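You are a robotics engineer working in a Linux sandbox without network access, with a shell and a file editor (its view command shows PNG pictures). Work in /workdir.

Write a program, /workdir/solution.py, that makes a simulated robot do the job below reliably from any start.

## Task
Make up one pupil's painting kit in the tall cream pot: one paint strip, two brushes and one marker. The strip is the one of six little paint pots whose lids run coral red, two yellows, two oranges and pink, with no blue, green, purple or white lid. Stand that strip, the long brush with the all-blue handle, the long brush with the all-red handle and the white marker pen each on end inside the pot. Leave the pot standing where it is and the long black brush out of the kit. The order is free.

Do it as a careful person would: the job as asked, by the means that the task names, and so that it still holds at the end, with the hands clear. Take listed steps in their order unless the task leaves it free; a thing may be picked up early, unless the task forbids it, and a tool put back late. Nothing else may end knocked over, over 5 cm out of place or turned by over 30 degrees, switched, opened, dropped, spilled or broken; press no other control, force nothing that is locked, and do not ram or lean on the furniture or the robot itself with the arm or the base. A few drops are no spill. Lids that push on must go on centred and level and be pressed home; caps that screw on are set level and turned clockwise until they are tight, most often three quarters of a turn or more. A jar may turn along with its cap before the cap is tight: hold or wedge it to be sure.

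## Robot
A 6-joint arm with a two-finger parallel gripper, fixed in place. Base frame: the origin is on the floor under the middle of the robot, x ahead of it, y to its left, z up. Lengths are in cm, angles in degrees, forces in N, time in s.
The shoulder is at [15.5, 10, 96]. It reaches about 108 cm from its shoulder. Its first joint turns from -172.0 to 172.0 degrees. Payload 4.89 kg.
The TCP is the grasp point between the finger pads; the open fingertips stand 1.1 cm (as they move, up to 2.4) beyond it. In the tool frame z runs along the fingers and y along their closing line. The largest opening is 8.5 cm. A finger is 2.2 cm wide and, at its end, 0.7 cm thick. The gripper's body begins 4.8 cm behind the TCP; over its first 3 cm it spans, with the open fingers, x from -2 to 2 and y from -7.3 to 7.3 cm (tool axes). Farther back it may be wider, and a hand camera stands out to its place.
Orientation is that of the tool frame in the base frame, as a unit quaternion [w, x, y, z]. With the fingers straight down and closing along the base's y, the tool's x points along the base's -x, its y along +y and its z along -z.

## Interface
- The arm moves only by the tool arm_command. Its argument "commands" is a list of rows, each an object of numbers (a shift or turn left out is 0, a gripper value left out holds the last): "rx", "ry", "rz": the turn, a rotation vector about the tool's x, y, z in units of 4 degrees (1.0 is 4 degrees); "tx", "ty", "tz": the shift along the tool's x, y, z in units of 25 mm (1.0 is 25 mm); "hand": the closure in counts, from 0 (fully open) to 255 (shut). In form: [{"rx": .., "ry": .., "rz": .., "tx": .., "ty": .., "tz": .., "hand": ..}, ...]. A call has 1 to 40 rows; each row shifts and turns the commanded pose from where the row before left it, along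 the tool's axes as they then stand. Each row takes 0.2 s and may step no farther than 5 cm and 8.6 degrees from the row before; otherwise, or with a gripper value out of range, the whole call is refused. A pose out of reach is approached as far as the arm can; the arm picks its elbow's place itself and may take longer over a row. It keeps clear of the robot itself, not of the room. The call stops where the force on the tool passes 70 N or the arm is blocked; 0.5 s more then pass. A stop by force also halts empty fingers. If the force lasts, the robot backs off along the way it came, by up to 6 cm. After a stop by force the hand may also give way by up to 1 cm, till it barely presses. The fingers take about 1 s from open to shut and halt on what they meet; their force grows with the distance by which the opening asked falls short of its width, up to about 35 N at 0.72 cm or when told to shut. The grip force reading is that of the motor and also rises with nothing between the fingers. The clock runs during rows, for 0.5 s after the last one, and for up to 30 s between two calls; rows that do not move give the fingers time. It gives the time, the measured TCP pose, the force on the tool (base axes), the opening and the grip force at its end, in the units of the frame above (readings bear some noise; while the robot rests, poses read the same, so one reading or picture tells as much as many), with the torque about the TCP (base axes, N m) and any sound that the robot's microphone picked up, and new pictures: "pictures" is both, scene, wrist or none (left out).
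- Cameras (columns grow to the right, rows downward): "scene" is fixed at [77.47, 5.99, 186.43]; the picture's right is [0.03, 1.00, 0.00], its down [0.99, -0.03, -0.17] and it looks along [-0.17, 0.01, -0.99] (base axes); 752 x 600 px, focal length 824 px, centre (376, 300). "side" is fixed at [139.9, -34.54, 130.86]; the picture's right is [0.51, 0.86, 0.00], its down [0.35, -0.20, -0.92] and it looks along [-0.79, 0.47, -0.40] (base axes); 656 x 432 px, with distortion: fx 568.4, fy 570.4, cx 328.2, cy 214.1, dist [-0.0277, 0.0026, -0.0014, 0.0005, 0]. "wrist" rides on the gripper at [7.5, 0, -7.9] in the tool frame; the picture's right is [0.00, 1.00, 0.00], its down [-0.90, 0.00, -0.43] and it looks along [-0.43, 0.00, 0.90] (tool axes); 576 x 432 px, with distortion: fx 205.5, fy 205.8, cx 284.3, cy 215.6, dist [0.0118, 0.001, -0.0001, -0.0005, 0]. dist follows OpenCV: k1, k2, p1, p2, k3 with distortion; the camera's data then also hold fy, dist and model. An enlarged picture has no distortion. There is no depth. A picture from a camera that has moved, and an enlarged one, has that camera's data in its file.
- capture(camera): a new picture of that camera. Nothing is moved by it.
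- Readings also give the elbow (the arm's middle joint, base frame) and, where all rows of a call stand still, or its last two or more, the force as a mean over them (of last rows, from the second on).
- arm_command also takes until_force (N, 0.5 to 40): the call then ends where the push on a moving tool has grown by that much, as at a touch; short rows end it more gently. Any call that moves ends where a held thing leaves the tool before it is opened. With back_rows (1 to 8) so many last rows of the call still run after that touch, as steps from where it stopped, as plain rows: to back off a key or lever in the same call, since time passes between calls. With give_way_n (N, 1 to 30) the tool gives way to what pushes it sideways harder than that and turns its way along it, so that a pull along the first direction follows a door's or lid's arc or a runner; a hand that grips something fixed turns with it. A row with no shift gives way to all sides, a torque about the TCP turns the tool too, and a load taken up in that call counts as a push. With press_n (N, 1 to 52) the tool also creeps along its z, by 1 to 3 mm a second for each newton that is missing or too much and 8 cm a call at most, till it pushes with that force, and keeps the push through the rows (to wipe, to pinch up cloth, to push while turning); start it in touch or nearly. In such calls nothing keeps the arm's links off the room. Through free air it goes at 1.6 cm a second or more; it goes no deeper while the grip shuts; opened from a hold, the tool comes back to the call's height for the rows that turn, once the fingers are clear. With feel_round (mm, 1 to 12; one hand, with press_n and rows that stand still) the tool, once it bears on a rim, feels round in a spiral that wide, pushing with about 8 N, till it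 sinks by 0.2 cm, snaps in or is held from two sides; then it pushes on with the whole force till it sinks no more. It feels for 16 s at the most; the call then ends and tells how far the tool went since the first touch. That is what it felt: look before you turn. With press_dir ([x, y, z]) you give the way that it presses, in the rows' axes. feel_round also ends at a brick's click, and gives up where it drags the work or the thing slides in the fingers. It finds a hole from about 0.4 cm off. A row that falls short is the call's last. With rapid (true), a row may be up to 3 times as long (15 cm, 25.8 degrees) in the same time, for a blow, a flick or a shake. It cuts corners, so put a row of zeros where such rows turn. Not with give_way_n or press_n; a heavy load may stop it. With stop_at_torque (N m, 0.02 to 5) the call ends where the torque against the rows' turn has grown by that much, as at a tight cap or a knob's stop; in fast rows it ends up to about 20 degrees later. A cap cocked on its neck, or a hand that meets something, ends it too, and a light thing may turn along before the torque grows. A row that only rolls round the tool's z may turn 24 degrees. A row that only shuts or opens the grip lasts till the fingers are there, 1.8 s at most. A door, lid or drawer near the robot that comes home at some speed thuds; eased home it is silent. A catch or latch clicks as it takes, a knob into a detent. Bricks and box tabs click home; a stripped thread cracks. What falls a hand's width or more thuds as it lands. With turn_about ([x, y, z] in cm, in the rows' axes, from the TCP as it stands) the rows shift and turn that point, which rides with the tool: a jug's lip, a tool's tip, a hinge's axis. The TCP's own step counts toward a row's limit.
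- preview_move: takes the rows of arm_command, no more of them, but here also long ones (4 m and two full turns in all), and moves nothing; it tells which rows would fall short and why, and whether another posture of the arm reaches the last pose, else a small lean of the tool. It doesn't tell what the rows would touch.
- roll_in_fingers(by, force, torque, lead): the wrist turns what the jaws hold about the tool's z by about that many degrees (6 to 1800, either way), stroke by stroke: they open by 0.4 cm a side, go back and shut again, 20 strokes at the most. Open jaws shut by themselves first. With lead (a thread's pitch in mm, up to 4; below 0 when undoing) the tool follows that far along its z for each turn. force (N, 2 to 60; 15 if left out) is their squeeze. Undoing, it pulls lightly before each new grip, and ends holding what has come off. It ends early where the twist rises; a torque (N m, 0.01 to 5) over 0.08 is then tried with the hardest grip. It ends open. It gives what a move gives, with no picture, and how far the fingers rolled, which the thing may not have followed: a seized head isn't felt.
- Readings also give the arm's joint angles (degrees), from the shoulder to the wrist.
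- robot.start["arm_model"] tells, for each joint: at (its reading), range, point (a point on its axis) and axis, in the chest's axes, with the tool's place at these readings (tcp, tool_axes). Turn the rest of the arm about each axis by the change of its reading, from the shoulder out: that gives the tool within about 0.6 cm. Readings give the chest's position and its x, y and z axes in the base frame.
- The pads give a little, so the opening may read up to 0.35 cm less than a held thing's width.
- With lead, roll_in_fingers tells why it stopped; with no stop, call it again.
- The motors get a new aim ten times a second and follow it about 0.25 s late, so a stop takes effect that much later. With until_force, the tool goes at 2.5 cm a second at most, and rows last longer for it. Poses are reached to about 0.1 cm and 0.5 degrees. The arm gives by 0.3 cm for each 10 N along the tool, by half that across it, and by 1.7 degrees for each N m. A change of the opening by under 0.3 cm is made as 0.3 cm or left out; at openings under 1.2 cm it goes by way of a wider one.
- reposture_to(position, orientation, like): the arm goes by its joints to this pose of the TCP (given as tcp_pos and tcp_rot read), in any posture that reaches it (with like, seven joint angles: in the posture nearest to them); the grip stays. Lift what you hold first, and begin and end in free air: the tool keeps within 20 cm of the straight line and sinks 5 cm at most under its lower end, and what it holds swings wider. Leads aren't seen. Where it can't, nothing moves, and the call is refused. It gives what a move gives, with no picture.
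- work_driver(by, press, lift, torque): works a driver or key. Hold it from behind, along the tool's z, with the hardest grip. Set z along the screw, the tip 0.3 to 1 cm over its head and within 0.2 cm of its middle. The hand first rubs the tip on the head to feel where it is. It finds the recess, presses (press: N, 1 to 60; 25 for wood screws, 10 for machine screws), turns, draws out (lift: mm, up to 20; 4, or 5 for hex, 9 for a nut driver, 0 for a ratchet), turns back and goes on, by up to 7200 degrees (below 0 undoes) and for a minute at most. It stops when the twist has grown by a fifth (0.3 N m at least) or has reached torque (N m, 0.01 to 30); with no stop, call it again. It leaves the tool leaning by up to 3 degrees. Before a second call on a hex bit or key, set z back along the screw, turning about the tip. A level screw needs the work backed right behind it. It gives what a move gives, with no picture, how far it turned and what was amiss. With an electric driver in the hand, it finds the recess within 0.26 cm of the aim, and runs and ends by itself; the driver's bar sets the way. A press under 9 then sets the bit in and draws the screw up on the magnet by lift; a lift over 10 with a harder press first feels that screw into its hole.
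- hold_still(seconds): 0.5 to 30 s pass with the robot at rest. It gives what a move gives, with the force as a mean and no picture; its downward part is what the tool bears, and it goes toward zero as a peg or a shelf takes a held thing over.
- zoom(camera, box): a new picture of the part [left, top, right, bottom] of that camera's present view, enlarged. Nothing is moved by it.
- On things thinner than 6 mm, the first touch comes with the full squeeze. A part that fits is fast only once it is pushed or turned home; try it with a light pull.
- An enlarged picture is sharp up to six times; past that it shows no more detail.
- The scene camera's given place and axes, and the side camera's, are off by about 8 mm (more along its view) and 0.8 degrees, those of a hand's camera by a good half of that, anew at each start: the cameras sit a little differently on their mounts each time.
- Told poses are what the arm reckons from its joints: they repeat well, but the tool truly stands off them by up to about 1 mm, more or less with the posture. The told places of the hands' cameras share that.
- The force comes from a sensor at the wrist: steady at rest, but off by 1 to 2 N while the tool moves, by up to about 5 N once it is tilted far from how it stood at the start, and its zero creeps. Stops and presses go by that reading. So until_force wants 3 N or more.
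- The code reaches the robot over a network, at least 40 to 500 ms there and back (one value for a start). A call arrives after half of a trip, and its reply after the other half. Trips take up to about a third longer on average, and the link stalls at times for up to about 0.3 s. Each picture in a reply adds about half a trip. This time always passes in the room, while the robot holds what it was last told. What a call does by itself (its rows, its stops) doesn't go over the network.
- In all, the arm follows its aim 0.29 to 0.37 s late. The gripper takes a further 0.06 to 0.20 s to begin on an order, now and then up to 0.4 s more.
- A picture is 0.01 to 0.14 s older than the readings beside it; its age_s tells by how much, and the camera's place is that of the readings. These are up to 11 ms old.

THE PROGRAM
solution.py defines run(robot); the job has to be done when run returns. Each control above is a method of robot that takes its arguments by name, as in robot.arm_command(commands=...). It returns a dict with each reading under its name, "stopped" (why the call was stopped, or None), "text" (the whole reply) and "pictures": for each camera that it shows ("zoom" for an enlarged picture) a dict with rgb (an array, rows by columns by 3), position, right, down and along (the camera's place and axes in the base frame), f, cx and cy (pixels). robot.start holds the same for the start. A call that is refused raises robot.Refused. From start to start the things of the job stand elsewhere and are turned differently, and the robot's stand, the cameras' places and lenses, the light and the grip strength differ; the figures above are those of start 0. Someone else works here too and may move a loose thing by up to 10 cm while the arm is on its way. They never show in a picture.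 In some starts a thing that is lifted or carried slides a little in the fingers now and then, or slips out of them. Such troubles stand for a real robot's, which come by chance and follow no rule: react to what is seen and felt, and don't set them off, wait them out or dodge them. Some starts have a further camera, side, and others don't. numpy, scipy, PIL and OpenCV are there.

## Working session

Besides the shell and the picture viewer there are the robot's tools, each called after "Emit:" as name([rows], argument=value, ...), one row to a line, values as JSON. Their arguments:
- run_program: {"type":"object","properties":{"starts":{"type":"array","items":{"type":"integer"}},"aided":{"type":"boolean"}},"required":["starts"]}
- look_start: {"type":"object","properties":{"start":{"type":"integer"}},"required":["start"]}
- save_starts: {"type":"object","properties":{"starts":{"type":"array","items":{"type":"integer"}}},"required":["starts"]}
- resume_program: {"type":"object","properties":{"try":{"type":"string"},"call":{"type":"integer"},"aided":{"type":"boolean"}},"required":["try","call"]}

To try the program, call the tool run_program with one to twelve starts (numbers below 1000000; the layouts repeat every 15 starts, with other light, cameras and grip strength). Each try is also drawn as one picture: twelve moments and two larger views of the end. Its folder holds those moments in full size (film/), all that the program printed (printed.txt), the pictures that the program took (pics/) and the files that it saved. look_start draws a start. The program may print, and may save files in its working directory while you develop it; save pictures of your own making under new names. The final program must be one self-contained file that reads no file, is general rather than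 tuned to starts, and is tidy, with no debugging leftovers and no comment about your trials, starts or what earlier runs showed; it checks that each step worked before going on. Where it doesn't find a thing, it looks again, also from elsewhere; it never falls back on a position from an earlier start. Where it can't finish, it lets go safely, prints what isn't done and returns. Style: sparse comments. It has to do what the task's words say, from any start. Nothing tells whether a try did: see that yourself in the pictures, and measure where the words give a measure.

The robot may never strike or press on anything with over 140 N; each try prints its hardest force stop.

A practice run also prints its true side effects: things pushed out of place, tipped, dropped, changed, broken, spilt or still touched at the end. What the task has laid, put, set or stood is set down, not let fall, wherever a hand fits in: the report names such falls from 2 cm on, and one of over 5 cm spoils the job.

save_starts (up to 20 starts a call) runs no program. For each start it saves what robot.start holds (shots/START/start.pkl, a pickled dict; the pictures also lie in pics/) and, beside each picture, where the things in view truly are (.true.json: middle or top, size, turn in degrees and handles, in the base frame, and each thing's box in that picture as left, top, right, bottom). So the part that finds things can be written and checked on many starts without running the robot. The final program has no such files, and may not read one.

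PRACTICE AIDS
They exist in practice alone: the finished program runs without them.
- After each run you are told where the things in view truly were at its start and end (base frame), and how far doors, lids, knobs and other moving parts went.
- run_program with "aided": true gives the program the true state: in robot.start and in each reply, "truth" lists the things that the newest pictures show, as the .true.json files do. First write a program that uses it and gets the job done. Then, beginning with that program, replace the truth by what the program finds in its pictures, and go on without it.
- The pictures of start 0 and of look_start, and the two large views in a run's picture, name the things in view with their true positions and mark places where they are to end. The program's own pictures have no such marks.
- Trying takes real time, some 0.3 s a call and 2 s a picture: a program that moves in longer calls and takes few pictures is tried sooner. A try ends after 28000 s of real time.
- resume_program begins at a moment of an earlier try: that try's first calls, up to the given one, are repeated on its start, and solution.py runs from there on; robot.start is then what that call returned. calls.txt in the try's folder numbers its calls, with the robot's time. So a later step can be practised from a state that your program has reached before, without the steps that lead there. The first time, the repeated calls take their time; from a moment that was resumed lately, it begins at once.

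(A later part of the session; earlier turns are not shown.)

```bash
cd /workdir; python3 -c "
import json,pickle
for i in range(20):
    T={}
    for c in ['scene','wrist','side']:
        for t in json.load(open(f'shots/{i}/pics/000_{c}.true.json'))['things']:
            if 'lid' not in t['name']: T.setdefault(t['name'],t)
    print(i, ' | '.join(f\"{n.split()[0]} {n.split()[-1]} {t['centre'][:2]} {t.get('yaw')}\" for n,t in sorted(T.items())))
    if i in (4,): 
        for n,t in sorted(T.items()): print('   ',t)
"
python3 -c "
import pickle, numpy as np, cv2
ims=[]
for i in [1,4,5,6]:
    s=pickle.load(open(f'shots/{i}/start.pkl','rb'))
    p=s['pictures']
    im=cv2.resize(p['side']['rgb'],(656,432))[:,:,::-1].copy()
    cv2.putText(im,str(i),(10,40),0,1.2,(0,255,0),2)
    ims.append(im)
cv2.imwrite(f'v/s.png',np.vstack([np.hstack(ims[:2]),np.hstack(ims[2:])]))
ims=[]
for i in [1,4,7,12]:
    s=pickle.load(open(f'shots/{i}/start.pkl','rb'))
    p=s['pictures']
    print({a:(b if a!='rgb' else b.shape) for a,b in p['wrist'].items()})
    im=p['wrist']['rgb'][:,:,::-1].copy()
    cv2.putText(im,str(i),(10,40),0,1.2,(0,255,0),2)
    ims.append(im)
cv2.imwrite(f'v/w.png',np.vstack([np.hstack(ims[:2]),np.hstack(ims[2:])]))
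"
```

```text
0 blue brush [85.2, 31.5] -130.0 | brush pot [66.7, 13.4] 99.0 | red brush [82.2, 34.2] -130.0 | warm strip [64.1, -19.0] -65.0 | white pen [74.0, -11.1] -118.0
1 blue brush [81.0, 33.5] -135.0 | brush pot [63.6, 21.6] 96.0 | red brush [78.6, 37.8] -130.0 | warm strip [73.0, 2.5] 93.0 | white pen [84.6, -30.4] 17.0
2 blue brush [81.7, 28.0] -130.0 | brush pot [64.0, 12.0] 101.0 | red brush [70.2, 36.0] -146.0 | warm strip [63.4, -21.7] -73.0 | white pen [87.3, -32.3] -31.0
3 blue brush [78.1, 31.5] -130.0 | brush pot [70.0, 6.5] 163.0 | red brush [80.9, 26.7] 39.0 | warm strip [65.3, -15.6] -137.0 | white pen [79.6, -16.4] -135.0
4 black brush [77.1, -9.8] -175.0 | blue brush [77.5, -18.0] -175.0 | brush pot [59.4, -20.6] 64.0 | flower block [84.0, -37.0] -87.0 | leaf block [67.0, -36.0] -92.0 | red brush [89.1, -2.5] 18.0 | rubber stamp [70.0, 3.0] -90.0 | sponge sponge [58.0, -3.0] None | warm strip [47.0, -20.0] -59.0 | white pen [40.8, -78.4] 123.0
    {'name': 'black round brush', 'centre': [77.1, -9.8, 75.5], 'size': [20.3, 1.0, 1.0], 'yaw': -175.0, 'tilt': 1, 'foot_top_z': [74.8, 76.1], 'box': [454, 176, 547, 180]}
    {'name': 'blue round brush', 'centre': [77.5, -18.0, 75.5], 'size': [21.1, 1.0, 1.0], 'yaw': -175.0, 'tilt': 1, 'foot_top_z': [74.8, 76.1], 'box': [453, 210, 552, 216]}
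    {'name': 'brush pot', 'centre': [59.4, -20.6, 80.0], 'size': [7.2, 7.0, 10.0], 'yaw': 64.0, 'tilt': 0, 'foot_top_z': [75.0, 85.0], 'box': [401, 182, 439, 234]}
    {'name': 'flower canvas block', 'centre': [84.0, -37.0, 75.8], 'size': [18.0, 13.0, 1.6], 'yaw': -87.0, 'tilt': 0, 'foot_top_z': [75.0, 76.6], 'box': [501, 256, 573, 342]}
    {'name': 'leaf canvas block', 'centre': [67.0, -36.0, 75.8], 'size': [18.0, 13.0, 1.6], 'yaw': -92.0, 'tilt': 0, 'foot_top_z': [75.0, 76.6], 'box': [417, 245, 486, 336]}
    {'name': 'red round brush', 'centre': [89.1, -2.5, 75.5], 'size': [20.7, 1.0, 1.0], 'yaw': 18.0, 'tilt': 1, 'foot_top_z': [74.8, 76.1], 'box': [510, 139, 599, 163]}
    {'name': 'rubber stamp', 'centre': [70.0, 3.0, 78.9], 'size': [6.2, 3.0, 7.8], 'yaw': -90.0, 'tilt': 0, 'foot_top_z': [75.0, 82.8], 'box': [461, 102, 479, 138]}
    {'name': 'sponge', 'centre': [58.0, -3.0, 76.6], 'corners': [[60.2, -8.0, 75.3], [61.7, 0.9, 75.3], [55.8, 1.9, 76.7], [54.3, -6.9, 77.9]], 'top_z': 78.2, 'box': [395, 119, 432, 168]}
    {'name': 'warm paint strip', 'centre': [47.0, -20.0, 75.8], 'size': [16.3, 2.0, 1.6], 'yaw': -59.0, 'tilt': 0, 'foot_top_z': [75.0, 76.6], 'box': [338, 183, 380, 246]}
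    {'name': 'white marker pen', 'centre': [40.8, -78.4, 75.7], 'size': [14.0, 1.5, 1.5], 'yaw': 123.0, 'tilt': 0, 'foot_top_z': [75.0, 76.5], 'box': [286, 466, 326, 538]}
5 blue brush [81.7, 28.0] -130.0 | brush pot [70.1, 2.6] -47.0 | red brush [78.6, 30.7] -130.0 | warm strip [68.3, -23.7] 35.0 | white pen [78.2, -43.4] 147.0
6 blue brush [78.1, 26.0] -127.0 | brush pot [70.0, 4.7] -82.0 | red brush [75.1, 34.2] -130.0 | warm strip [63.6, -14.2] 29.0 | white pen [92.9, -26.9] 118.0
7 black brush [75.6, 40.5] -130.0 | blue brush [82.9, 30.1] 43.0 | brush pot [78.6, 3.5] 110.0 | index card [48.8, 43.1] -135.0 | leaf block [87.0, 14.9] -47.0 | red brush [75.6, 33.9] 38.0 | rubber stamp [61.5, 44.6] -45.0 | sponge sponge [57.3, 31.8] None | warm strip [76.2, -13.5] -169.0 | white pen [63.9, -13.7] -140.0
8 black brush [72.1, 37.0] -130.0 | blue brush [78.1, 31.5] -130.0 | brush pot [66.2, 19.1] 147.0 | index card [45.3, 39.6] -135.0 | ink pad [57.9, 53.8] -135.0 | red brush [75.1, 34.2] -130.0 | rubber stamp [58.0, 41.0] -45.0 | sponge sponge [53.7, 28.3] None | warm strip [65.4, 0.1] -16.0 | white pen [60.2, -10.1] 154.0
9 black brush [72.1, 37.0] -130.0 | blue brush [78.1, 31.5] -130.0 | brush pot [68.4, 7.2] 87.0 | index card [45.3, 39.6] -135.0 | ink pad [57.9, 53.8] -135.0 | leaf block [83.4, 11.3] -47.0 | red brush [76.5, 47.7] 48.0 | rubber stamp [58.0, 41.0] -45.0 | sponge sponge [53.7, 28.3] None | warm strip [65.8, -6.6] 46.0 | white pen [86.3, -33.0] -95.0
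10 blue brush [85.9, 20.9] -150.0 | brush pot [71.6, 7.4] 161.0 | red brush [82.2, 27.2] -130.0 | warm strip [64.0, -16.6] -39.0 | white pen [86.2, -41.5] 171.0
11 blue brush [81.7, 28.0] -130.0 | brush pot [64.3, 16.3] -37.0 | index card [48.8, 36.1] -135.0 | red brush [78.6, 30.7] -130.0 | rubber stamp [61.5, 37.5] -45.0 | sponge sponge [57.3, 24.8] None | warm strip [47.3, -3.5] 58.0 | white pen [85.5, -36.4] 59.0
12 blue brush [67.5, 49.1] -130.0 | brush pot [51.5, 31.5] 125.0 | green jar [82.0, 7.1] 0.0 | leaf block [72.8, 29.0] -47.0 | red brush [64.5, 51.9] -130.0 | sponge sponge [43.1, 46.0] None | warm strip [57.5, 19.2] -158.0 | white pen [82.8, -20.2] 0.0
13 black brush [72.1, 37.0] -130.0 | blue brush [78.1, 31.5] -130.0 | brush pot [66.8, 6.6] 41.0 | craft plug [67.9, 65.8] 45.0 | index card [45.3, 39.6] -135.0 | ink pad [57.9, 53.8] -135.0 | red brush [71.6, 43.6] 36.0 | rubber stamp [58.0, 41.0] -45.0 | sponge sponge [53.7, 28.3] None | warm strip [75.3, -13.1] 85.0 | white pen [70.8, -32.6] -74.0
14 blue brush [87.8, 28.7] 45.0 | brush pot [74.5, 8.4] 3.0 | red brush [82.2, 34.2] -130.0 | warm strip [84.5, -8.0] -163.0 | white pen [78.9, -32.2] -22.0
15 blue brush [85.2, 31.5] -130.0 | brush pot [66.7, 13.4] 99.0 | red brush [82.2, 34.2] -130.0 | sponge sponge [60.8, 28.3] None | warm strip [64.1, -19.0] -65.0 | white pen [74.0, -11.1] -118.0
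16 blue brush [81.0, 33.5] -135.0 | brush pot [63.6, 21.6] 96.0 | red brush [78.6, 37.8] -130.0 | warm strip [73.0, 2.5] 93.0 | white pen [84.6, -30.4] 17.0
17 blue brush [81.7, 28.0] -130.0 | brush pot [64.0, 12.0] 101.0 | red brush [70.2, 36.0] -146.0 | sponge sponge [57.3, 24.8] None | warm strip [63.4, -21.7] -73.0 | white pen [87.3, -32.3] -31.0
18 blue brush [78.1, 31.5] -130.0 | brush pot [70.0, 6.5] 163.0 | leaf block [83.4, 11.3] -47.0 | red brush [80.9, 26.7] 39.0 | rubber stamp [58.0, 41.0] -45.0 | sponge sponge [53.7, 28.3] None | warm strip [65.3, -15.6] -137.0 | white pen [79.6, -16.4] -135.0
19 blue brush [77.5, -18.0] -175.0 | brush pot [59.4, -20.6] 64.0 | red brush [89.1, -2.5] 18.0 | warm strip [47.0, -20.0] -59.0 | white pen [40.8, -78.4] 123.0
{'position': array([ 52.94,  -0.22, 118.19]), 'right': array([-4.e-04,  1.e+00, -6.e-04]), 'down': array([9.029e-01, 6.000e-04, 4.299e-01]), 'along': array([ 4.299e-01, -3.000e-04, -9.029e-01]), 'f': 205.5, 'cx': 284.3, 'cy': 215.6, 'fy': 205.8, 'dist': array([ 0.0118,  0.001 , -0.0001, -0.0005,  0.    ]), 'model': 'radial', 'age_s': 0.039, 'rgb': (432, 576, 3)}
{'position': array([ 53.31, -20.68, 118.72]), 'right': array([-0.0012,  1.    , -0.0015]), 'down': array([0.9028, 0.0018, 0.4302]), 'along': array([ 4.302e-01, -8.000e-04, -9.028e-01]), 'f': 205.5, 'cx': 284.3, 'cy': 215.6, 'fy': 205.8, 'dist': array([ 0.0118,  0.001 , -0.0001, -0.0005,  0.    ]), 'model': 'radial', 'age_s': 0.051, 'rgb': (432, 576, 3)}
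{'position': array([ 54.59,  16.17, 114.45]), 'right': array([ 1.0e-04,  1.0e+00, -2.3e-03]), 'down': array([0.9022, 0.001 , 0.4315]), 'along': array([ 0.4315, -0.0021, -0.9022]), 'f': 205.5, 'cx': 284.3, 'cy': 215.6, 'fy': 205.8, 'dist': array([ 0.0118,  0.001 , -0.0001, -0.0005,  0.    ]), 'model': 'radial', 'age_s': 0.035, 'rgb': (432, 576, 3)}
{'position': array([ 48.05,  19.82, 118.44]), 'right': array([2.3e-03, 1.0e+00, 6.0e-04]), 'down': array([ 0.9028, -0.0024,  0.4301]), 'along': array([ 4.301e-01, -5.000e-04, -9.028e-01]), 'f': 205.5, 'cx': 284.3, 'cy': 215.6, 'fy': 205.8, 'dist': array([ 0.0118,  0.001 , -0.0001, -0.0005,  0.    ]), 'model': 'radial', 'age_s': 0.019, 'rgb': (432, 576, 3)}
```

View /workdir/v/s.png

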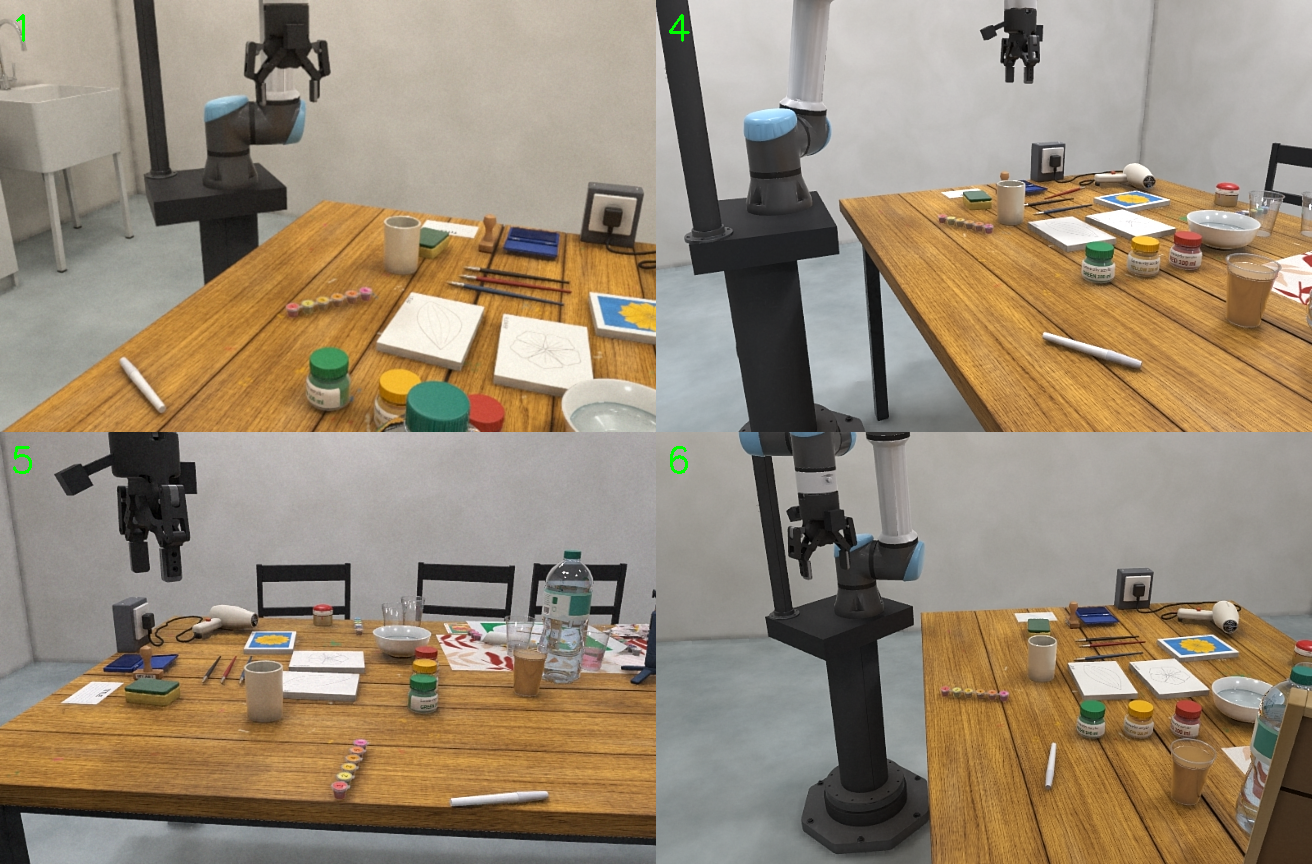

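View /workdir/v/w.png

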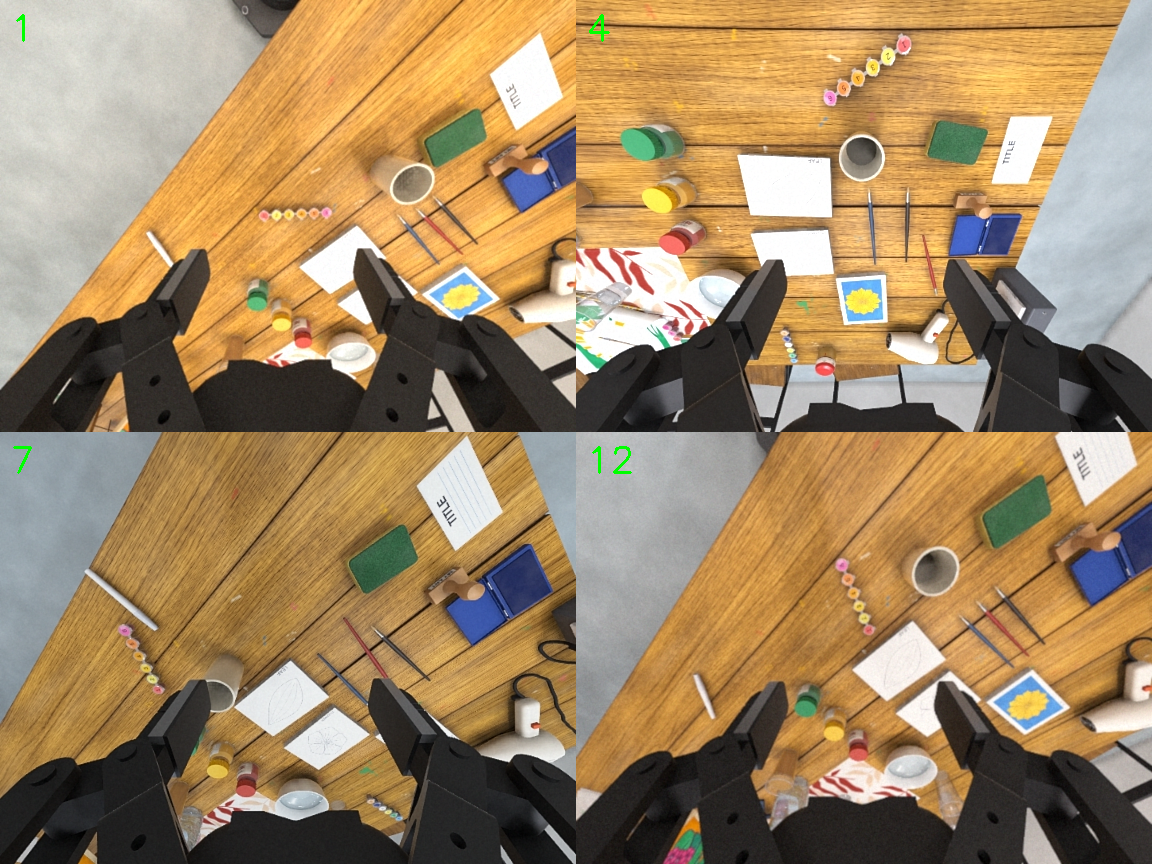

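```bash
cd /workdir; cat > solution.py <<'EOF'
import numpy as np, pickle, cv2, time
from scipy.spatial.transform import Rotation as Rot

def pose(r):
    w,x,y,z=r['tcp_rot']
    return np.array(r['tcp_pos'],float), Rot.from_quat([x,y,z,w]).as_matrix()

def orient(az,tilt):
    return Rot.from_euler('ZY',[az,180-tilt],degrees=True).as_matrix()

def project(c,P):
    d=np.array(P)-c['position']
    z=d@c['along']
    return c['cx']+c['f']*(d@c['right'])/z, c['cy']+c['f']*(d@c['down'])/z

def run(robot):
    st={'r':robot.start}
    def move(p,R,hand=None,pictures=None,step=4,**kw):
        p0,R0=pose(st['r']); p=np.array(p,float)
        rv=Rot.from_matrix(R0.T@R).as_rotvec()
        n=max(1,int(np.ceil(max(np.linalg.norm(p-p0)/step,np.degrees(np.linalg.norm(rv))/8))))
        rows=[]
        for i in range(n):
            Ri=R0@Rot.from_rotvec(rv*i/n).as_matrix()
            t=Ri.T@(p-p0)/n/2.5; a=np.degrees(rv)/n/4
            row=dict(tx=t[0],ty=t[1],tz=t[2],rx=a[0],ry=a[1],rz=a[2])
            if hand is not None: row['hand']=hand
            rows.append({k:float(v) for k,v in row.items()})
        if pictures: kw['pictures']=pictures
        r=robot.arm_command(commands=rows,**kw); st['r']=r
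        q,Q=pose(r)
        print('err',np.round(q-p,2),np.round(np.degrees(Rot.from_matrix(R.T@Q).as_rotvec()),2),r['clock'],r['stopped'],r['ft_force'],r['width'],r['joint angles'])
        return r
    T={t['name']:t for t in robot.start['truth']}
    print([m for m in dir(robot) if not m.startswith('_')])
    def zoom(cam,c,P,half):
        u,v=project(c,P)
        r=robot.zoom(camera=cam,box=[int(u-half),int(v-half),int(u+half),int(v+half)])
        z=r['pictures']['zoom']; print({k:(v if k!='rgb' else v.shape) for k,v in z.items()}, r['text'][:300], list(r))
        return z
    s=T['warm paint strip']['centre']
    r=move(np.array(s)+[0,0,8],orient(25,30),pictures='wrist')
    print(r['text'])
    c=r['pictures']['wrist']
    zoom('wrist',c,s,60)
    r=move(np.array(s)+[0,0,6],orient(-20,70)if 0 else orient(25,30),hand=170)
    for h in (170,200,230,255,0):
        r=robot.arm_command(commands=[{'hand':h}]); st['r']=r
        print(h,r['width'],r['clock'],r['grasp_force'])
    p=T['brush pot']['centre']
    r=move([p[0]-8,p[1]-8,100],orient(25,30),hand=200)
    r=move([p[0]+3,p[1],97],orient(0,25),pictures='wrist')
    zoom('wrist',r['pictures']['wrist'],np.array(p)+[0,0,5],60)
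    b=T['red round brush']['centre']
    r=move([b[0],b[1],95],orient(0,25),pictures='wrist')
    zoom('wrist',r['pictures']['wrist'],b,110)
    r=move([70,-10,95],orient(55,0),pictures='both')
    c=robot.capture(camera='side')['pictures']['side']
    zoom('side',c,[70,-10,104],100)
    zoom('side',c,s,50)
    zoom('side',c,T['white marker pen']['centre'],55)
    r=move([70,-10,95],orient(-35,0))
    zoom('side',c,[70,-10,104],100)
    r=move([70,-30,110],orient(-35,0))
    zoom('scene',robot.start['pictures']['scene'],s,63)
    zoom('scene',robot.start['pictures']['scene'],b,90)
    r=robot.zoom(camera='scene',box=[0,0,376,300]); print(r['pictures']['zoom']['rgb'].shape)
    r=robot.zoom(camera='wrist',box=[200,0,380,432]); print(r['pictures']['zoom']['rgb'].shape)
    print(robot.preview_move(commands=[{'tx':-30.0}]))
EOF
```

```text
(no output)
```

Emit:
run_program(starts=[0], aided=true)

```text
start 0: the program ran to its end; ended at 36 s after 26 calls; force stops 0; side effects: none; picture: runs/002_start0/film.png
truly, at the start (base frame, cm): warm paint strip middle [64.1, -19.0, 75.8], turned -65.0 degrees; brush pot middle [66.7, 13.4, 80.0], turned 99.0 degrees; blue round brush middle [85.2, 31.5, 75.5], turned -130.0 degrees; red round brush middle [82.2, 34.2, 75.5], turned -130.0 degrees; white marker pen middle [74.0, -11.1, 75.7], turned -118.0 degrees; lemon paint lid middle [62.3, -15.2, 76.7], turned to -0.0 degrees (shut 0.0, open 150.0); yellow paint lid middle [63.5, -17.8, 76.7], turned to -0.0 degrees (shut 0.0, open 150.0); coral paint lid middle [61.1, -12.6, 76.7], turned to -0.0 degrees (shut 0.0, open 150.0); amber paint lid middle [64.7, -20.3, 76.7], turned to -0.0 degrees (shut 0.0, open 150.0); orange paint lid middle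 [65.9, -22.9, 76.7], turned to -0.0 degrees (shut 0.0, open 150.0); pink paint lid middle [67.1, -25.5, 76.7], turned to -0.0 degrees (shut 0.0, open 150.0)
truly, at the end (base frame, cm): warm paint strip middle [64.1, -19.0, 75.8], turned -65.0 degrees; brush pot middle [66.7, 13.4, 80.0], turned 99.0 degrees; blue round brush middle [85.2, 31.5, 75.5], turned -130.0 degrees; red round brush middle [82.2, 34.2, 75.5], turned -130.0 degrees; white marker pen middle [74.0, -11.1, 75.7], turned -118.0 degrees; pink paint lid middle [67.1, -25.5, 76.7], turned to -0.0 degrees (shut 0.0, open 150.0); orange paint lid middle [65.9, -22.9, 76.7], turned to -0.0 degrees (shut 0.0, open 150.0); amber paint lid middle [64.7, -20.3, 76.7], turned to -0.0 degrees (shut 0.0, open 150.0); yellow paint lid middle [63.5, -17.8, 76.7], turned to -0.0 degrees (shut 0.0, open 150.0); lemon paint lid middle [62.3, -15.2, 76.7], turned to -0.0 degrees (shut 0.0, open 150.0); coral paint lid middle [61.1, -12.6, 76.7], turned to -0.0 degrees (shut 0.0, open 150.0)
truly, parts that move: lemon paint lid turns from 0 (shut) to 150 (open) degrees: -0 at the start, -0 to -0 on the way, -0 at the end; yellow paint lid turns from 0 (shut) to 150 (open) degrees: -0 at the start, -0 to -0 on the way, -0 at the end; coral paint lid turns from 0 (shut) to 150 (open) degrees: -0 at the start, -0 to -0 on the way, -0 at the end; amber paint lid turns from 0 (shut) to 150 (open) degrees: -0 at the start, -0 to -0 on the way, -0 at the end; orange paint lid turns from 0 (shut) to 150 (open) degrees: -0 at the start, -0 to -0 on the way, -0 at the end; pink paint lid turns from 0 (shut) to 150 (open) degrees: -0 at the start, -0 to -0 on the way, -0 at the end; ink pad lid turns from 0 (shut) to 175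 (open) degrees: 175 at the start, 175 to 175 on the way, 175 at the end; dryer switch slides from 0 (shut) to 14 (open) mm: 0 at the start, 0 to 0 on the way, 0 at the end
 3)} 3.33 times; it has an f, cx and cy of its own ['stopped', 'text', '3.33 times; it has an f, cx and cy of its own', 'truth', 'pictures']
(600, 752, 3)
(435, 576, 3)
{'stopped': None, 'text': 'would fall short: row 1 (row 1: joint 3 at its end (1 is at the shoulder); short by 62.0 cm and 0.0 degrees; no clear posture reaches the last pose from here)', 'would fall short': 'row 1 (row 1: joint 3 at its end (1 is at the shoulder); short by 62.0 cm and 0.0 degrees; no clear posture reaches the last pose from here)', 'truth': [{'name': 'warm paint strip', 'centre': [64.1, -19.0, 75.8], 'size': [16.3, 2.0, 1.6], 'yaw': -65.0, 'tilt': 0, 'foot_top_z': [75.0, 76.6]}, {'name': 'brush pot', 'centre': [66.7, 13.4, 80.0], 'size': [7.2, 7.0, 10.0], 'yaw': 99.0, 'tilt': 0, 'foot_top_z': [75.0, 85.0]}, {'name': 'blue round brush', 'centre': [85.2, 31.5, 75.5], 'size': [21.1, 1.0, 1.0], 'yaw': -130.0, 'tilt': 1, 'foot_top_z': [74.8, 76.1]}, {'name': 'red round brush', 'centre': [82.2, 34.2, 75.5], 'size': [20.7, 1.0, 1.0], 'yaw': -130.0, 'tilt': 1, 'foot_top_z': [74.8, 76.1]}, {'name': 'white marker pen', 'centre': [74.0, -11.1, 75.7], 'size': [14.0, 1.5, 1.5], 'yaw': -118.0, 'tilt': 0, 'foot_top_z': [75.0, 76.5]}, {'name': 'pink paint lid', 'centre': [67.1, -25.5, 76.7], 'handles': [[65.9, -26.0, 76.7]], 'moves': 'turns', 'axis': [-0.42, 0.91, 0.0], 'pivot': [68.2, -24.9, 76.6], 'now': -0.0, 'shut_open': [0.0, 150.0]}, {'name': 'orange paint lid', 'centre': [65.9, -22.9, 76.7], 'handles': [[64.7, -23.4, 76.7]], 'moves': 'turns', 'axis': [-0.42, 0.91, 0.0], 'pivot': [67.0, -22.4, 76.6], 'now': -0.0, 'shut_open': [0.0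, 150.0]}, {'name': 'amber paint lid', 'centre': [64.7, -20.3, 76.7], 'handles': [[63.5, -20.9, 76.7]], 'moves': 'turns', 'axis': [-0.42, 0.91, 0.0], 'pivot': [65.8, -19.8, 76.6], 'now': -0.0, 'shut_open': [0.0, 150.0]}, {'name': 'yellow paint lid', 'centre': [63.5, -17.8, 76.7], 'handles': [[62.3, -18.3, 76.7]], 'moves': 'turns', 'axis': [-0.42, 0.91, 0.0], 'pivot': [64.6, -17.2, 76.6], 'now': -0.0, 'shut_open': [0.0, 150.0]}, {'name': 'lemon paint lid', 'centre': [62.3, -15.2, 76.7], 'handles': [[61.1, -15.7, 76.7]], 'moves': 'turns', 'axis': [-0.42, 0.91, 0.0], 'pivot': [63.4, -14.7, 76.6], 'now': -0.0, 'shut_open': [0.0, 150.0]}, {'name': 'coral paint lid', 'centre': [61.1, -12.6, 76.7], 'handles': [[59.9, -13.2, 76.7]], 'moves': 'turns', 'axis': [-0.42, 0.91, 0.0], 'pivot': [62.2, -12.1, 76.6], 'now': -0.0, 'shut_open': [0.0, 150.0]}], 'pictures': {}}
```

```bash
cd /workdir/runs/002_start0; cut -c1-420 printed.txt | head -50; ls . pics; cat calls.txt | cut -c1-150
```

```text
['Refused', 'start']
err [-0.01  0.01  0.01] [-0.19  0.3  -0.03] 2.4 None [0.3, 0.6, 1.4] 8.52 [-41.7, 25.7, 0.0, 118.1, 156.3, 62.8, -63.7]
clock: 2.4
tcp_pos: [64.09, -18.99, 83.81]
tcp_rot: [0.25, -0.21, 0.944, 0.057]
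ft_force: [0.3, 0.6, 1.4]
torque: [-0.12, 0.12, -0.05]
width: 8.52
grasp_force: 0.0
joint angles: [-41.7, 25.7, 0.0, 118.1, 156.3, 62.8, -63.7]
elbow: [20.22, -11.72, 134.28]
joints allow a turn about the tool's z of: [230.0, -110.0]
chest position: [0.01, -0.02, 95.99]
chest axes: [[1.0, 0.0, -0.0001], [0.0, 1.0, 0.0001], [0.0001, -0.0001, 1.0]]
{'position': array([ 54.48, -23.36,  86.86]), 'right': array([-0.423 ,  0.9061,  0.0019]), 'down': array([0.5161, 0.2391, 0.8225]), 'along': array([ 0.7448,  0.3489, -0.5687]), 'f': 748.2, 'cx': 296.1, 'cy': 371.8, 'age_s': 0.034, 'rgb': (435, 576, 3)} 3.64 times; it has an f, cx and cy of its own ['stopped', 'text', '3.64 times; it has an f, cx and cy of its own', 'truth', 'pictures']
err [ 0.06 -0.04  0.  ] [-0.08 -0.3  -0.11] 4.9 None [0.3, 0.3, 1.4] 2.88 [-41.8, 28.4, 0.0, 118.7, 160.0, 62.4, -63.7]
170 2.88 6.0 0.0
200 1.88 7.9 0.0
230 0.8 9.4 0.2
255 0.0 10.8 28.0
0 8.52 13.1 0.0
err [-0.01  0.16 -0.08] [0.24 0.14 0.08] 15.6 None [0.6, 0.1, 1.1] 1.8 [-18.0, -3.4, 0.0, 126.5, 146.2, 70.4, -38.7]
err [ 0.05 -0.02  0.05] [-0.16 -0.18 -0.2 ] 17.5 None [-0.2, 0.0, 0.9] 1.8 [-0.1, 16.4, 0.0, 107.9, 149.4, 89.8, -0.2]
{'position': array([ 59.46,  13.49, 100.95]), 'right': array([4.9e-03, 1.0e+00, 9.0e-04]), 'down': array([ 0.6334, -0.0038,  0.7737]), 'along': array([ 0.7737, -0.0032, -0.6334]), 'f': 753.8, 'cx': 292.5, 'cy': 587.3, 'age_s': 0.037, 'rgb': (435, 576, 3)} 3.67 times; it has an f, cx and cy of its own ['stopped', 'text', '3.67 times; it has an f, cx and cy of its own', 'truth', 'pictures']
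err [ 0.09 -0.06 -0.03] [ 0.07 -0.07  0.34] 20.7 None [0.1, 0.4, 0.2] 1.8 [17.0, 41.1, 0.0, 71.8, 137.0, 97.3, 15.7]
{'position': array([72.02, 34.28, 98.85]), 'right': array([ 0.0056,  1.    , -0.0024]), 'down': array([ 0.6361, -0.0017,  0.7716]), 'along': array([ 0.7716, -0.0058, -0.6361]), 'f': 412.7, 'cx': 288.3, 'cy': 426.3, 'age_s': 0.028, 'rgb': (435, 576, 3)} 2.01 times; it has an f, cx and cy of its own ['stopped', 'text', '2.01 times; it has an f, cx and cy of its own', 'truth', 'pictures']
err [ 0.03 -0.06  0.07] [-0.1  -0.05 -0.13] 24.9 None [0.0, 0.0, -0.2] 1.8 [-20.9, 24.2, 0.0, 89.0, 113.1, 90.0, -76.0]
{'position': array([139.9 , -34.54, 130.86]), 'right': array([0.5083, 0.8612, 0.    ]), 'down': array([ 0.3473, -0.205 , -0.9151]), 'along': array([-0.7881,  0.4651, -0.4032]), 'f': 1241.7, 'cx': 561.0, 'cy': 295.1, 'age_s': 0.043, 'rgb': (437, 656, 3)} 2.18 times; it has an f, cx and cy of its own ['stopped', 'text', '2.18 times; it has an f, cx and cy of its own', 'truth', 'pictures']
{'position': array([139.9 , -34.54, 130.86]), 'right': array([0.5083, 0.8612, 0.    ]), 'down': array([ 0.3473, -0.205 , -0.9151]), 'along': array([-0.7881,  0.4651, -0.4032]), 'f': 2460.3, 'cx': 1030.1, 'cy': -358.9, 'age_s': 0.022, 'rgb': (437, 656, 3)} 4.33 times; it has an f, cx and cy of its own ['stopped', 'text', '4.33 times; it has an f, cx and cy of its own', 'truth', 'pictures']
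{'position': array([139.9 , -34.54, 130.86]), 'right': array([0.5083, 0.8612, 0.    ]), 'down': array([ 0.3473, -0.205 , -0.9151]), 'along': array([-0.7881,  0.4651, -0.4032]), 'f': 2240.0, 'cx': 681.5, 'cy': -381.4, 'age_s': 0.044, 'rgb': (437, 656, 3)} 3.94 times; it has an f, cx and cy of its own ['stopped', 'text', '3.94 times; it has an f, cx and cy of its own', 'truth', 'pictures']
err [ 0.02 -0.03  0.01] [0.25 0.04 0.06] 30.7 None [-0.3, 0.3, -0.2] 1.8 [-20.7, 24.3, 0.0, 88.9, 113.0, 90.2, 14.4]
{'position': array([139.9 , -34.54, 130.86]), 'right': array([0.5083, 0.8612, 0.    ]), 'down': array([ 0.3473, -0.205 , -0.9151]), 'along': array([-0.7881,  0.4651, -0.4032]), 'f': 1241.7, 'cx': 561.0, 'cy': 295.1, 'age_s': 0.035, 'rgb': (437, 656, 3)} 2.18 times; it has an f, cx and cy of its own ['stopped', 'text', '2.18 times; it has an f, cx and cy of its own', 'truth', 'pictures']
err [-0.06  0.06 -0.07] [0.03 0.11 0.02] 33.6 None [0.0, 0.3, 0.0] 1.8 [-36.0, 28.3, 0.0, 60.5, 88.8, 90.0, -1.0]
{'position': array([ 77.47,   5.99, 186.43]), 'right': array([0.0336, 0.9994, 0.    ]), 'down': array([ 0.9852, -0.0331, -0.1682]), 'along': array([-0.1681,  0.0056, -0.9857]), 'f': 3921.5, 'cx': 1276.0, 'cy': 81.0, 'age_s': 0.018, 'rgb': (600, 752, 3)} 4.76 times; it has an f, cx and cy of its own ['stopped', 'text', '4.76 times; it has an f, cx and cy of its own', 'truth', 'pictures']
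{'position': array([ 77.47,   5.99, 186.43]), 'right': array([0.0336, 0.9994, 0.    ]), 'down': array([ 0.9852, -0.0331, -0.1682]), 'along': array([-0.1681,  0.0056, -0.9857]), 'f': 2745.0, 'cx': -337.3, 'cy': -263.3, 'age_s': 0.017, 'rgb': (600, 752, 3)} 3.33 times; it has an f, cx and cy of its own ['stopped', 'text', '3.33 times; it has an f, cx and cy of its own', 'truth', 'pictures']
(600, 752, 3)
(435, 576, 3)
{'stopped': None, 'text': 'would fall short: row 1 (row 1: joint 3 at its end (1 is at the shoulder); short by 62.0 cm and 0.0 degrees; no clear posture reaches the last pose from here)', 'would fall short': 'row 1 (row 1: joint 3 at its end (1 is at the shoulder); short by 62.0 cm and 0.0 degrees; no clear posture reaches the last pose from here)', 'truth': [{'name': 'warm paint strip', 'centre': [64.1, -19.0, 75.8]
.:
calls.txt
film
film.png
pics
printed.txt
solution.py

pics:
000_scene.json
000_scene.png
000_side.json
000_side.png
000_wrist.json
000_wrist.png
001_wrist.json
001_wrist.png
002_zoom.json
002_zoom.png
012_wrist.json
012_wrist.png
013_zoom.json
013_zoom.png
014_wrist.json
014_wrist.png
016_zoom.json
016_zoom.png
017_scene.json
017_scene.png
017_wrist.json
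017_wrist.png
018_side.json
018_side.png
019_zoom.json
019_zoom.png
020_zoom.json
020_zoom.png
021_zoom.json
021_zoom.png
024_zoom.json
024_zoom.png
026_zoom.json
026_zoom.png
027_zoom.json
027_zoom.png
028_zoom.json
028_zoom.png
029_zoom.json
029_zoom.png
1 2.4 s arm_command
2 3.0 s zoom
3 4.9 s arm_command
4 6.0 s arm_command
5 7.9 s arm_command
6 9.4 s arm_command
7 10.8 s arm_command
8 13.1 s arm_command
9 15.6 s arm_command
10 17.5 s arm_command
11 18.0 s zoom
12 20.7 s arm_command
13 21.2 s zoom
14 24.9 s arm_command
15 25.7 s capture
16 26.2 s zoom
17 26.7 s zoom
18 27.2 s zoom
19 30.7 s arm_command
20 31.1 s zoom
21 33.6 s arm_command
22 33.9 s zoom
23 34.4 s zoom
24 35.0 s zoom
25 35.5 s zoom
26 36.0 s preview_move
```

```bash
cd /workdir; cat > mont.py <<'EOF'
import sys, cv2, numpy as np
def mont(ims, out, cols=2, w=640):
    L=[]
    for im in ims:
        if isinstance(im,str): im=cv2.imread(im)
        if im.ndim==2: im=cv2.cvtColor(im,cv2.COLOR_GRAY2BGR)
        s=w/im.shape[1]
        L.append(cv2.resize(im,None,fx=s,fy=s,interpolation=cv2.INTER_AREA if s<1 else cv2.INTER_CUBIC))
    h=max(i.shape[0] for i in L); rows=-(-len(L)//cols)
    M=np.zeros((rows*h,cols*w,3),np.uint8)
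    for k,i in enumerate(L): M[k//cols*h:k//cols*h+i.shape[0],k%cols*w:k%cols*w+i.shape[1]]=i[:,:w]
    cv2.imwrite(out,M)
if __name__=='__main__':
    mont(sys.argv[4:],sys.argv[1],int(sys.argv[2]),int(sys.argv[3]))
EOF
P=runs/002_start0/pics; python3 mont.py v/a.png 3 520 $P/001_wrist.png $P/002_zoom.png $P/012_wrist.png $P/013_zoom.png $P/016_zoom.png $P/019_zoom.png $P/020_zoom.png $P/021_zoom.png $P/024_zoom.png; python3 mont.py v/b.png 2 700 $P/026_zoom.png $P/027_zoom.png
```

```text
(no output)
```

View /workdir/v/a.png

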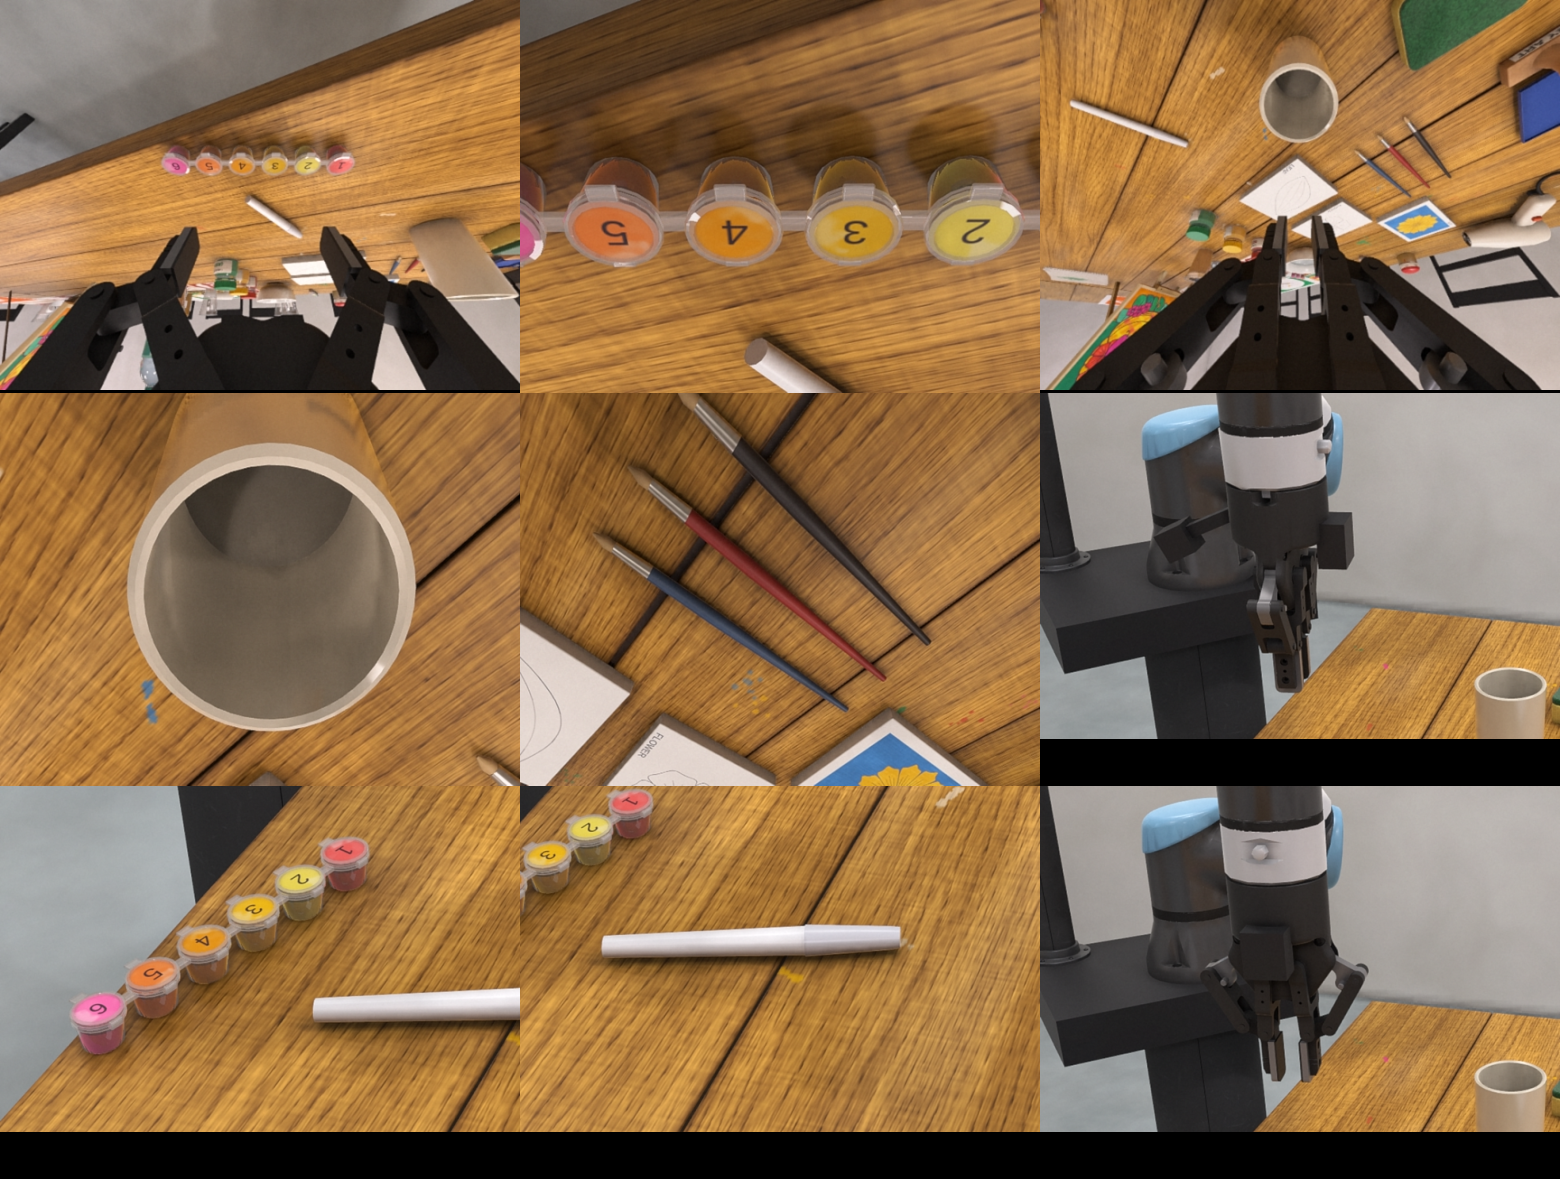

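View /workdir/v/b.png

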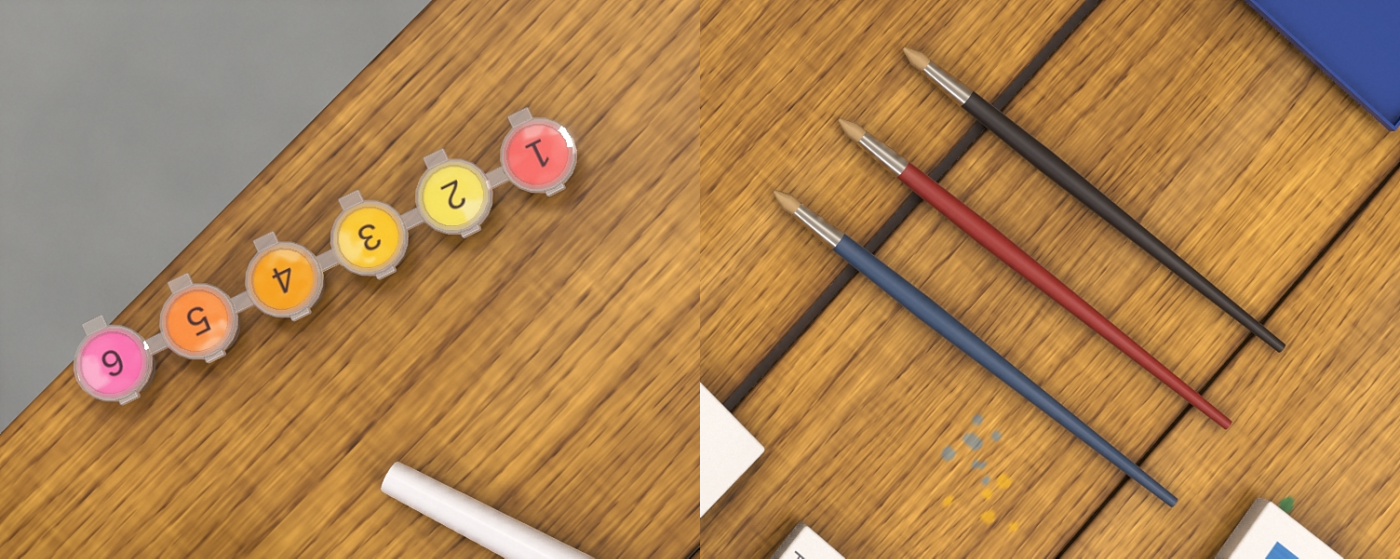

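```bash
cd /workdir; mkdir -p dev; cat > dev/core0.py <<'EOF'
import numpy as np, pickle, cv2, time
from scipy.spatial.transform import Rotation as Rot
UP=np.array([0,0,1.])
def unit(v):
    v=np.asarray(v,float); return v/np.linalg.norm(v,axis=-1,keepdims=True)
def dot(a,b): return np.sum(a*b,axis=-1)
def pose(r):
    w,x,y,z=r['tcp_rot']
    return np.array(r['tcp_pos'],float), Rot.from_quat([x,y,z,w]).as_matrix()
def orient(az,tilt):
    return Rot.from_euler('ZY',[az,180-tilt],degrees=True).as_matrix()
def project(c,P):
    d=np.array(P)-c['position']
    z=d@c['along']
    return c['cx']+c['f']*(d@c['right'])/z, c['cy']+c['f']*(d@c['down'])/z
B=np.array([6,0,96.]);A2,A3,D4,D5,D6=42.5,39.2,13.4,10,24.2
def wrist_frame(p,z):
    w=p-D6*z-B
    r=np.hypot(w[0],w[1]); q1=np.arctan2(w[1],w[0])-np.arcsin(D4/r)
    er=np.array([np.cos(q1),np.sin(q1),0]); et=np.cross(UP,er)
    return w,q1,er,et,unit(np.cross(z,et))
def ik(p,R):
    z=R[:,2]; w,q1,er,et,a=wrist_frame(p,z)
    v=w-D5*a; X,Y=v@er,v[2]
    q4=np.arccos((X*X+Y*Y-A2**2-A3**2)/(2*A2*A3)); q2=np.arctan2(X,Y)-np.arctan2(A3*np.sin(q4),A2+A3*np.cos(q4))
    phi=np.arctan2(-a[2],a@er)
    return np.degrees([q1,q2,q4,q2+q4-phi,np.arccos(z@et),np.arctan2(R[:,0]@np.cross(z,-a),R[:,0]@-a)])
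class Arm:
    def __init__(s,robot): s.robot=robot; s.r=robot.start
    def pose(s): return pose(s.r)
    def move(s,p,R,hand=None,step=4,ang=8,tag='',**kw):
        p0,R0=s.pose(); p=np.array(p,float)
        qa,qb=ik(p0,R0)[5],ik(p,R)[5]
        def at(t):
            pt=p0+(p-p0)*t; z=unit(R0[:,2]*(1-t)+R[:,2]*t)
            a=wrist_frame(pt,z)[4]
            x=Rot.from_rotvec(z*np.radians(qa+(qb-qa)*t)).apply(-a)
            return pt,np.column_stack([x,np.cross(z,x),z])
        n=1
        while True:
            P=[at(i/n) for i in range(n+1)]; rows=[]; ok=True
            for (pa,Ra),(pb,Rb) in zip(P,P[1:]):
                t=Ra.T@(pb-pa); a=Rot.from_matrix(Ra.T@Rb).as_rotvec(degrees=True)
                if np.linalg.norm(t)>step or np.linalg.norm(a)>ang: ok=False;break
                row=dict(zip(['tx','ty','tz','rx','ry','rz'],map(float,[*t/2.5,*a/4])))
                if hand is not None: row['hand']=hand
                rows.append(row)
            if ok: break
            n+=1
        for k in range(0,len(rows),40):
            s.r=r=s.robot.arm_command(commands=rows[k:k+40],**kw)
            if r['stopped']: break
        q,Q=pose(r)
        print(tag,'at',q,'err',np.round(q-p,2),np.round(np.degrees(Rot.from_matrix(R.T@Q).as_rotvec()),1),'t',r['clock'],r['stopped'],r['ft_force'],'w',r['width'],'q',np.round(r['joint angles']).astype(int).tolist())
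        return r
    def hand(s,h,**kw):
        s.r=s.robot.arm_command(commands=[{'hand':h}],**kw); print('hand',h,s.r['width'],s.r['grasp_force'],s.r['ft_force']); return s.r
    def zoom(s,cam,P,half):
        c=s.robot.start['pictures'][cam]
        if cam=='wrist':
            p,R=s.pose(); c=dict(c,position=p+R@[7.5,0,-7.9],right=R@[0,1,0],down=R@[-.903,0,-.43],along=R@[-.43,0,.903])
        u,v=project(c,P); H,W=c['rgb'].shape[:2]
        b=[int(max(0,u-half)),int(max(0,v-half*H/W)),int(min(W,u+half)),int(min(H,v+half*H/W))]
        return s.robot.zoom(camera=cam,box=b)
def counts(w): return int(round(np.interp(w,[0,.8,1.8,2.88,8.5],[255,230,200,170,0])))
EOF
cat dev/core0.py > solution.py; cat >> solution.py <<'EOF'
def run(robot):
    A=Arm(robot)
    T={t['name']:t for t in robot.start['truth']}
    pot=np.array(T['brush pot']['centre']); 
    def show(r,key):
        for t in r['truth']:
            if key in t['name']: print('    ',{k:v for k,v in t.items() if k in('name','centre','yaw','tilt','foot_top_z','now')})
    def do(name,L,sign,back,tilt,az,lean,side,fwd,openw,zc):
        t=T[name]; yaw=t['yaw']+(180 if sign<0 else 0)
        u=np.array([np.cos(np.radians(yaw)),np.sin(np.radians(yaw)),0])
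        c=np.array(t['centre']); g=c-u*(L/2-back); g[2]=zc
        R=orient(yaw+180,-tilt)
        corner=R@[-1.1,0,2.35]
        tip=R@[0,0,2.35]
        p=g-tip; p[2]=75-corner[2]
        p=p-u*((R@[0,0,1])@u)*0
        print(name,ik(p,R))
        A.move(p+[0,0,12],R,hand=counts(openw),tag='over')
        A.move(p+[0,0,1],R,tag='near')
        r=A.move(p-[0,0,.6],R,step=.25,until_force=3,tag='touch')
        q,_=A.pose()
        A.move(q+[0,0,.25],R,tag='back')
        r=A.hand(255,pictures='wrist')
        q,Q=A.pose()
        A.zoom('side',g,40)
        foot=c+u*L/2; foot[2]=zc
        fl=Q.T@(foot-q); ul=Q.T@u
        r=A.move(q+[0,0,14],R,tag='lift',step=2,pictures='wrist'); show(r,name)
        e=np.array([np.cos(np.radians(az)),np.sin(np.radians(az)),0]); n=np.cross(UP,e)
        R2=orient(az,90-tilt-lean); d=R2@ul
        fg=np.array([pot[0],pot[1],75.7])+e*fwd+n*side
        p2=fg-R2@fl
        r=A.move(p2-d*13,R2,tag='pre',step=3,pictures='both'); show(r,name)
        A.zoom('side',pot+[0,0,12],130)
        r=A.move(p2+d*.8,R2,step=.5,until_force=4,tag='in',pictures='both'); show(r,name)
        A.zoom('side',pot+[0,0,8],100)
        q,Q=A.pose(); A.move(q-d*.15,R2)
        A.hand(counts(openw))
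        q,Q=A.pose()
        r=A.move(q-Q[:,2]*8,R2,step=1.5,tag='out',pictures='both'); show(r,name)
        A.zoom('side',pot+[0,0,8],100)
        A.move(q-Q[:,2]*8+[0,0,12],R2,tag='up')
    do('warm paint strip',16.3,-1,2.4,30,10,12,0,-1,4.2,75.9)
    do('white marker pen',14,1,1.8,30,10,0,-2.1,-.3,3,75.7)
    do('blue round brush',21.1,-1,5.5,30,10,0,2.0,-.5,2.2,75.45)
    do('red round brush',20.7,-1,5.5,30,10,0,1.6,-1.6,2.2,75.45)
    A.move([50,-20,110],orient(0,0))
    r=A.zoom('scene',pot+[0,0,5],110); show(r,'')
EOF
```

```text
(no output)
```

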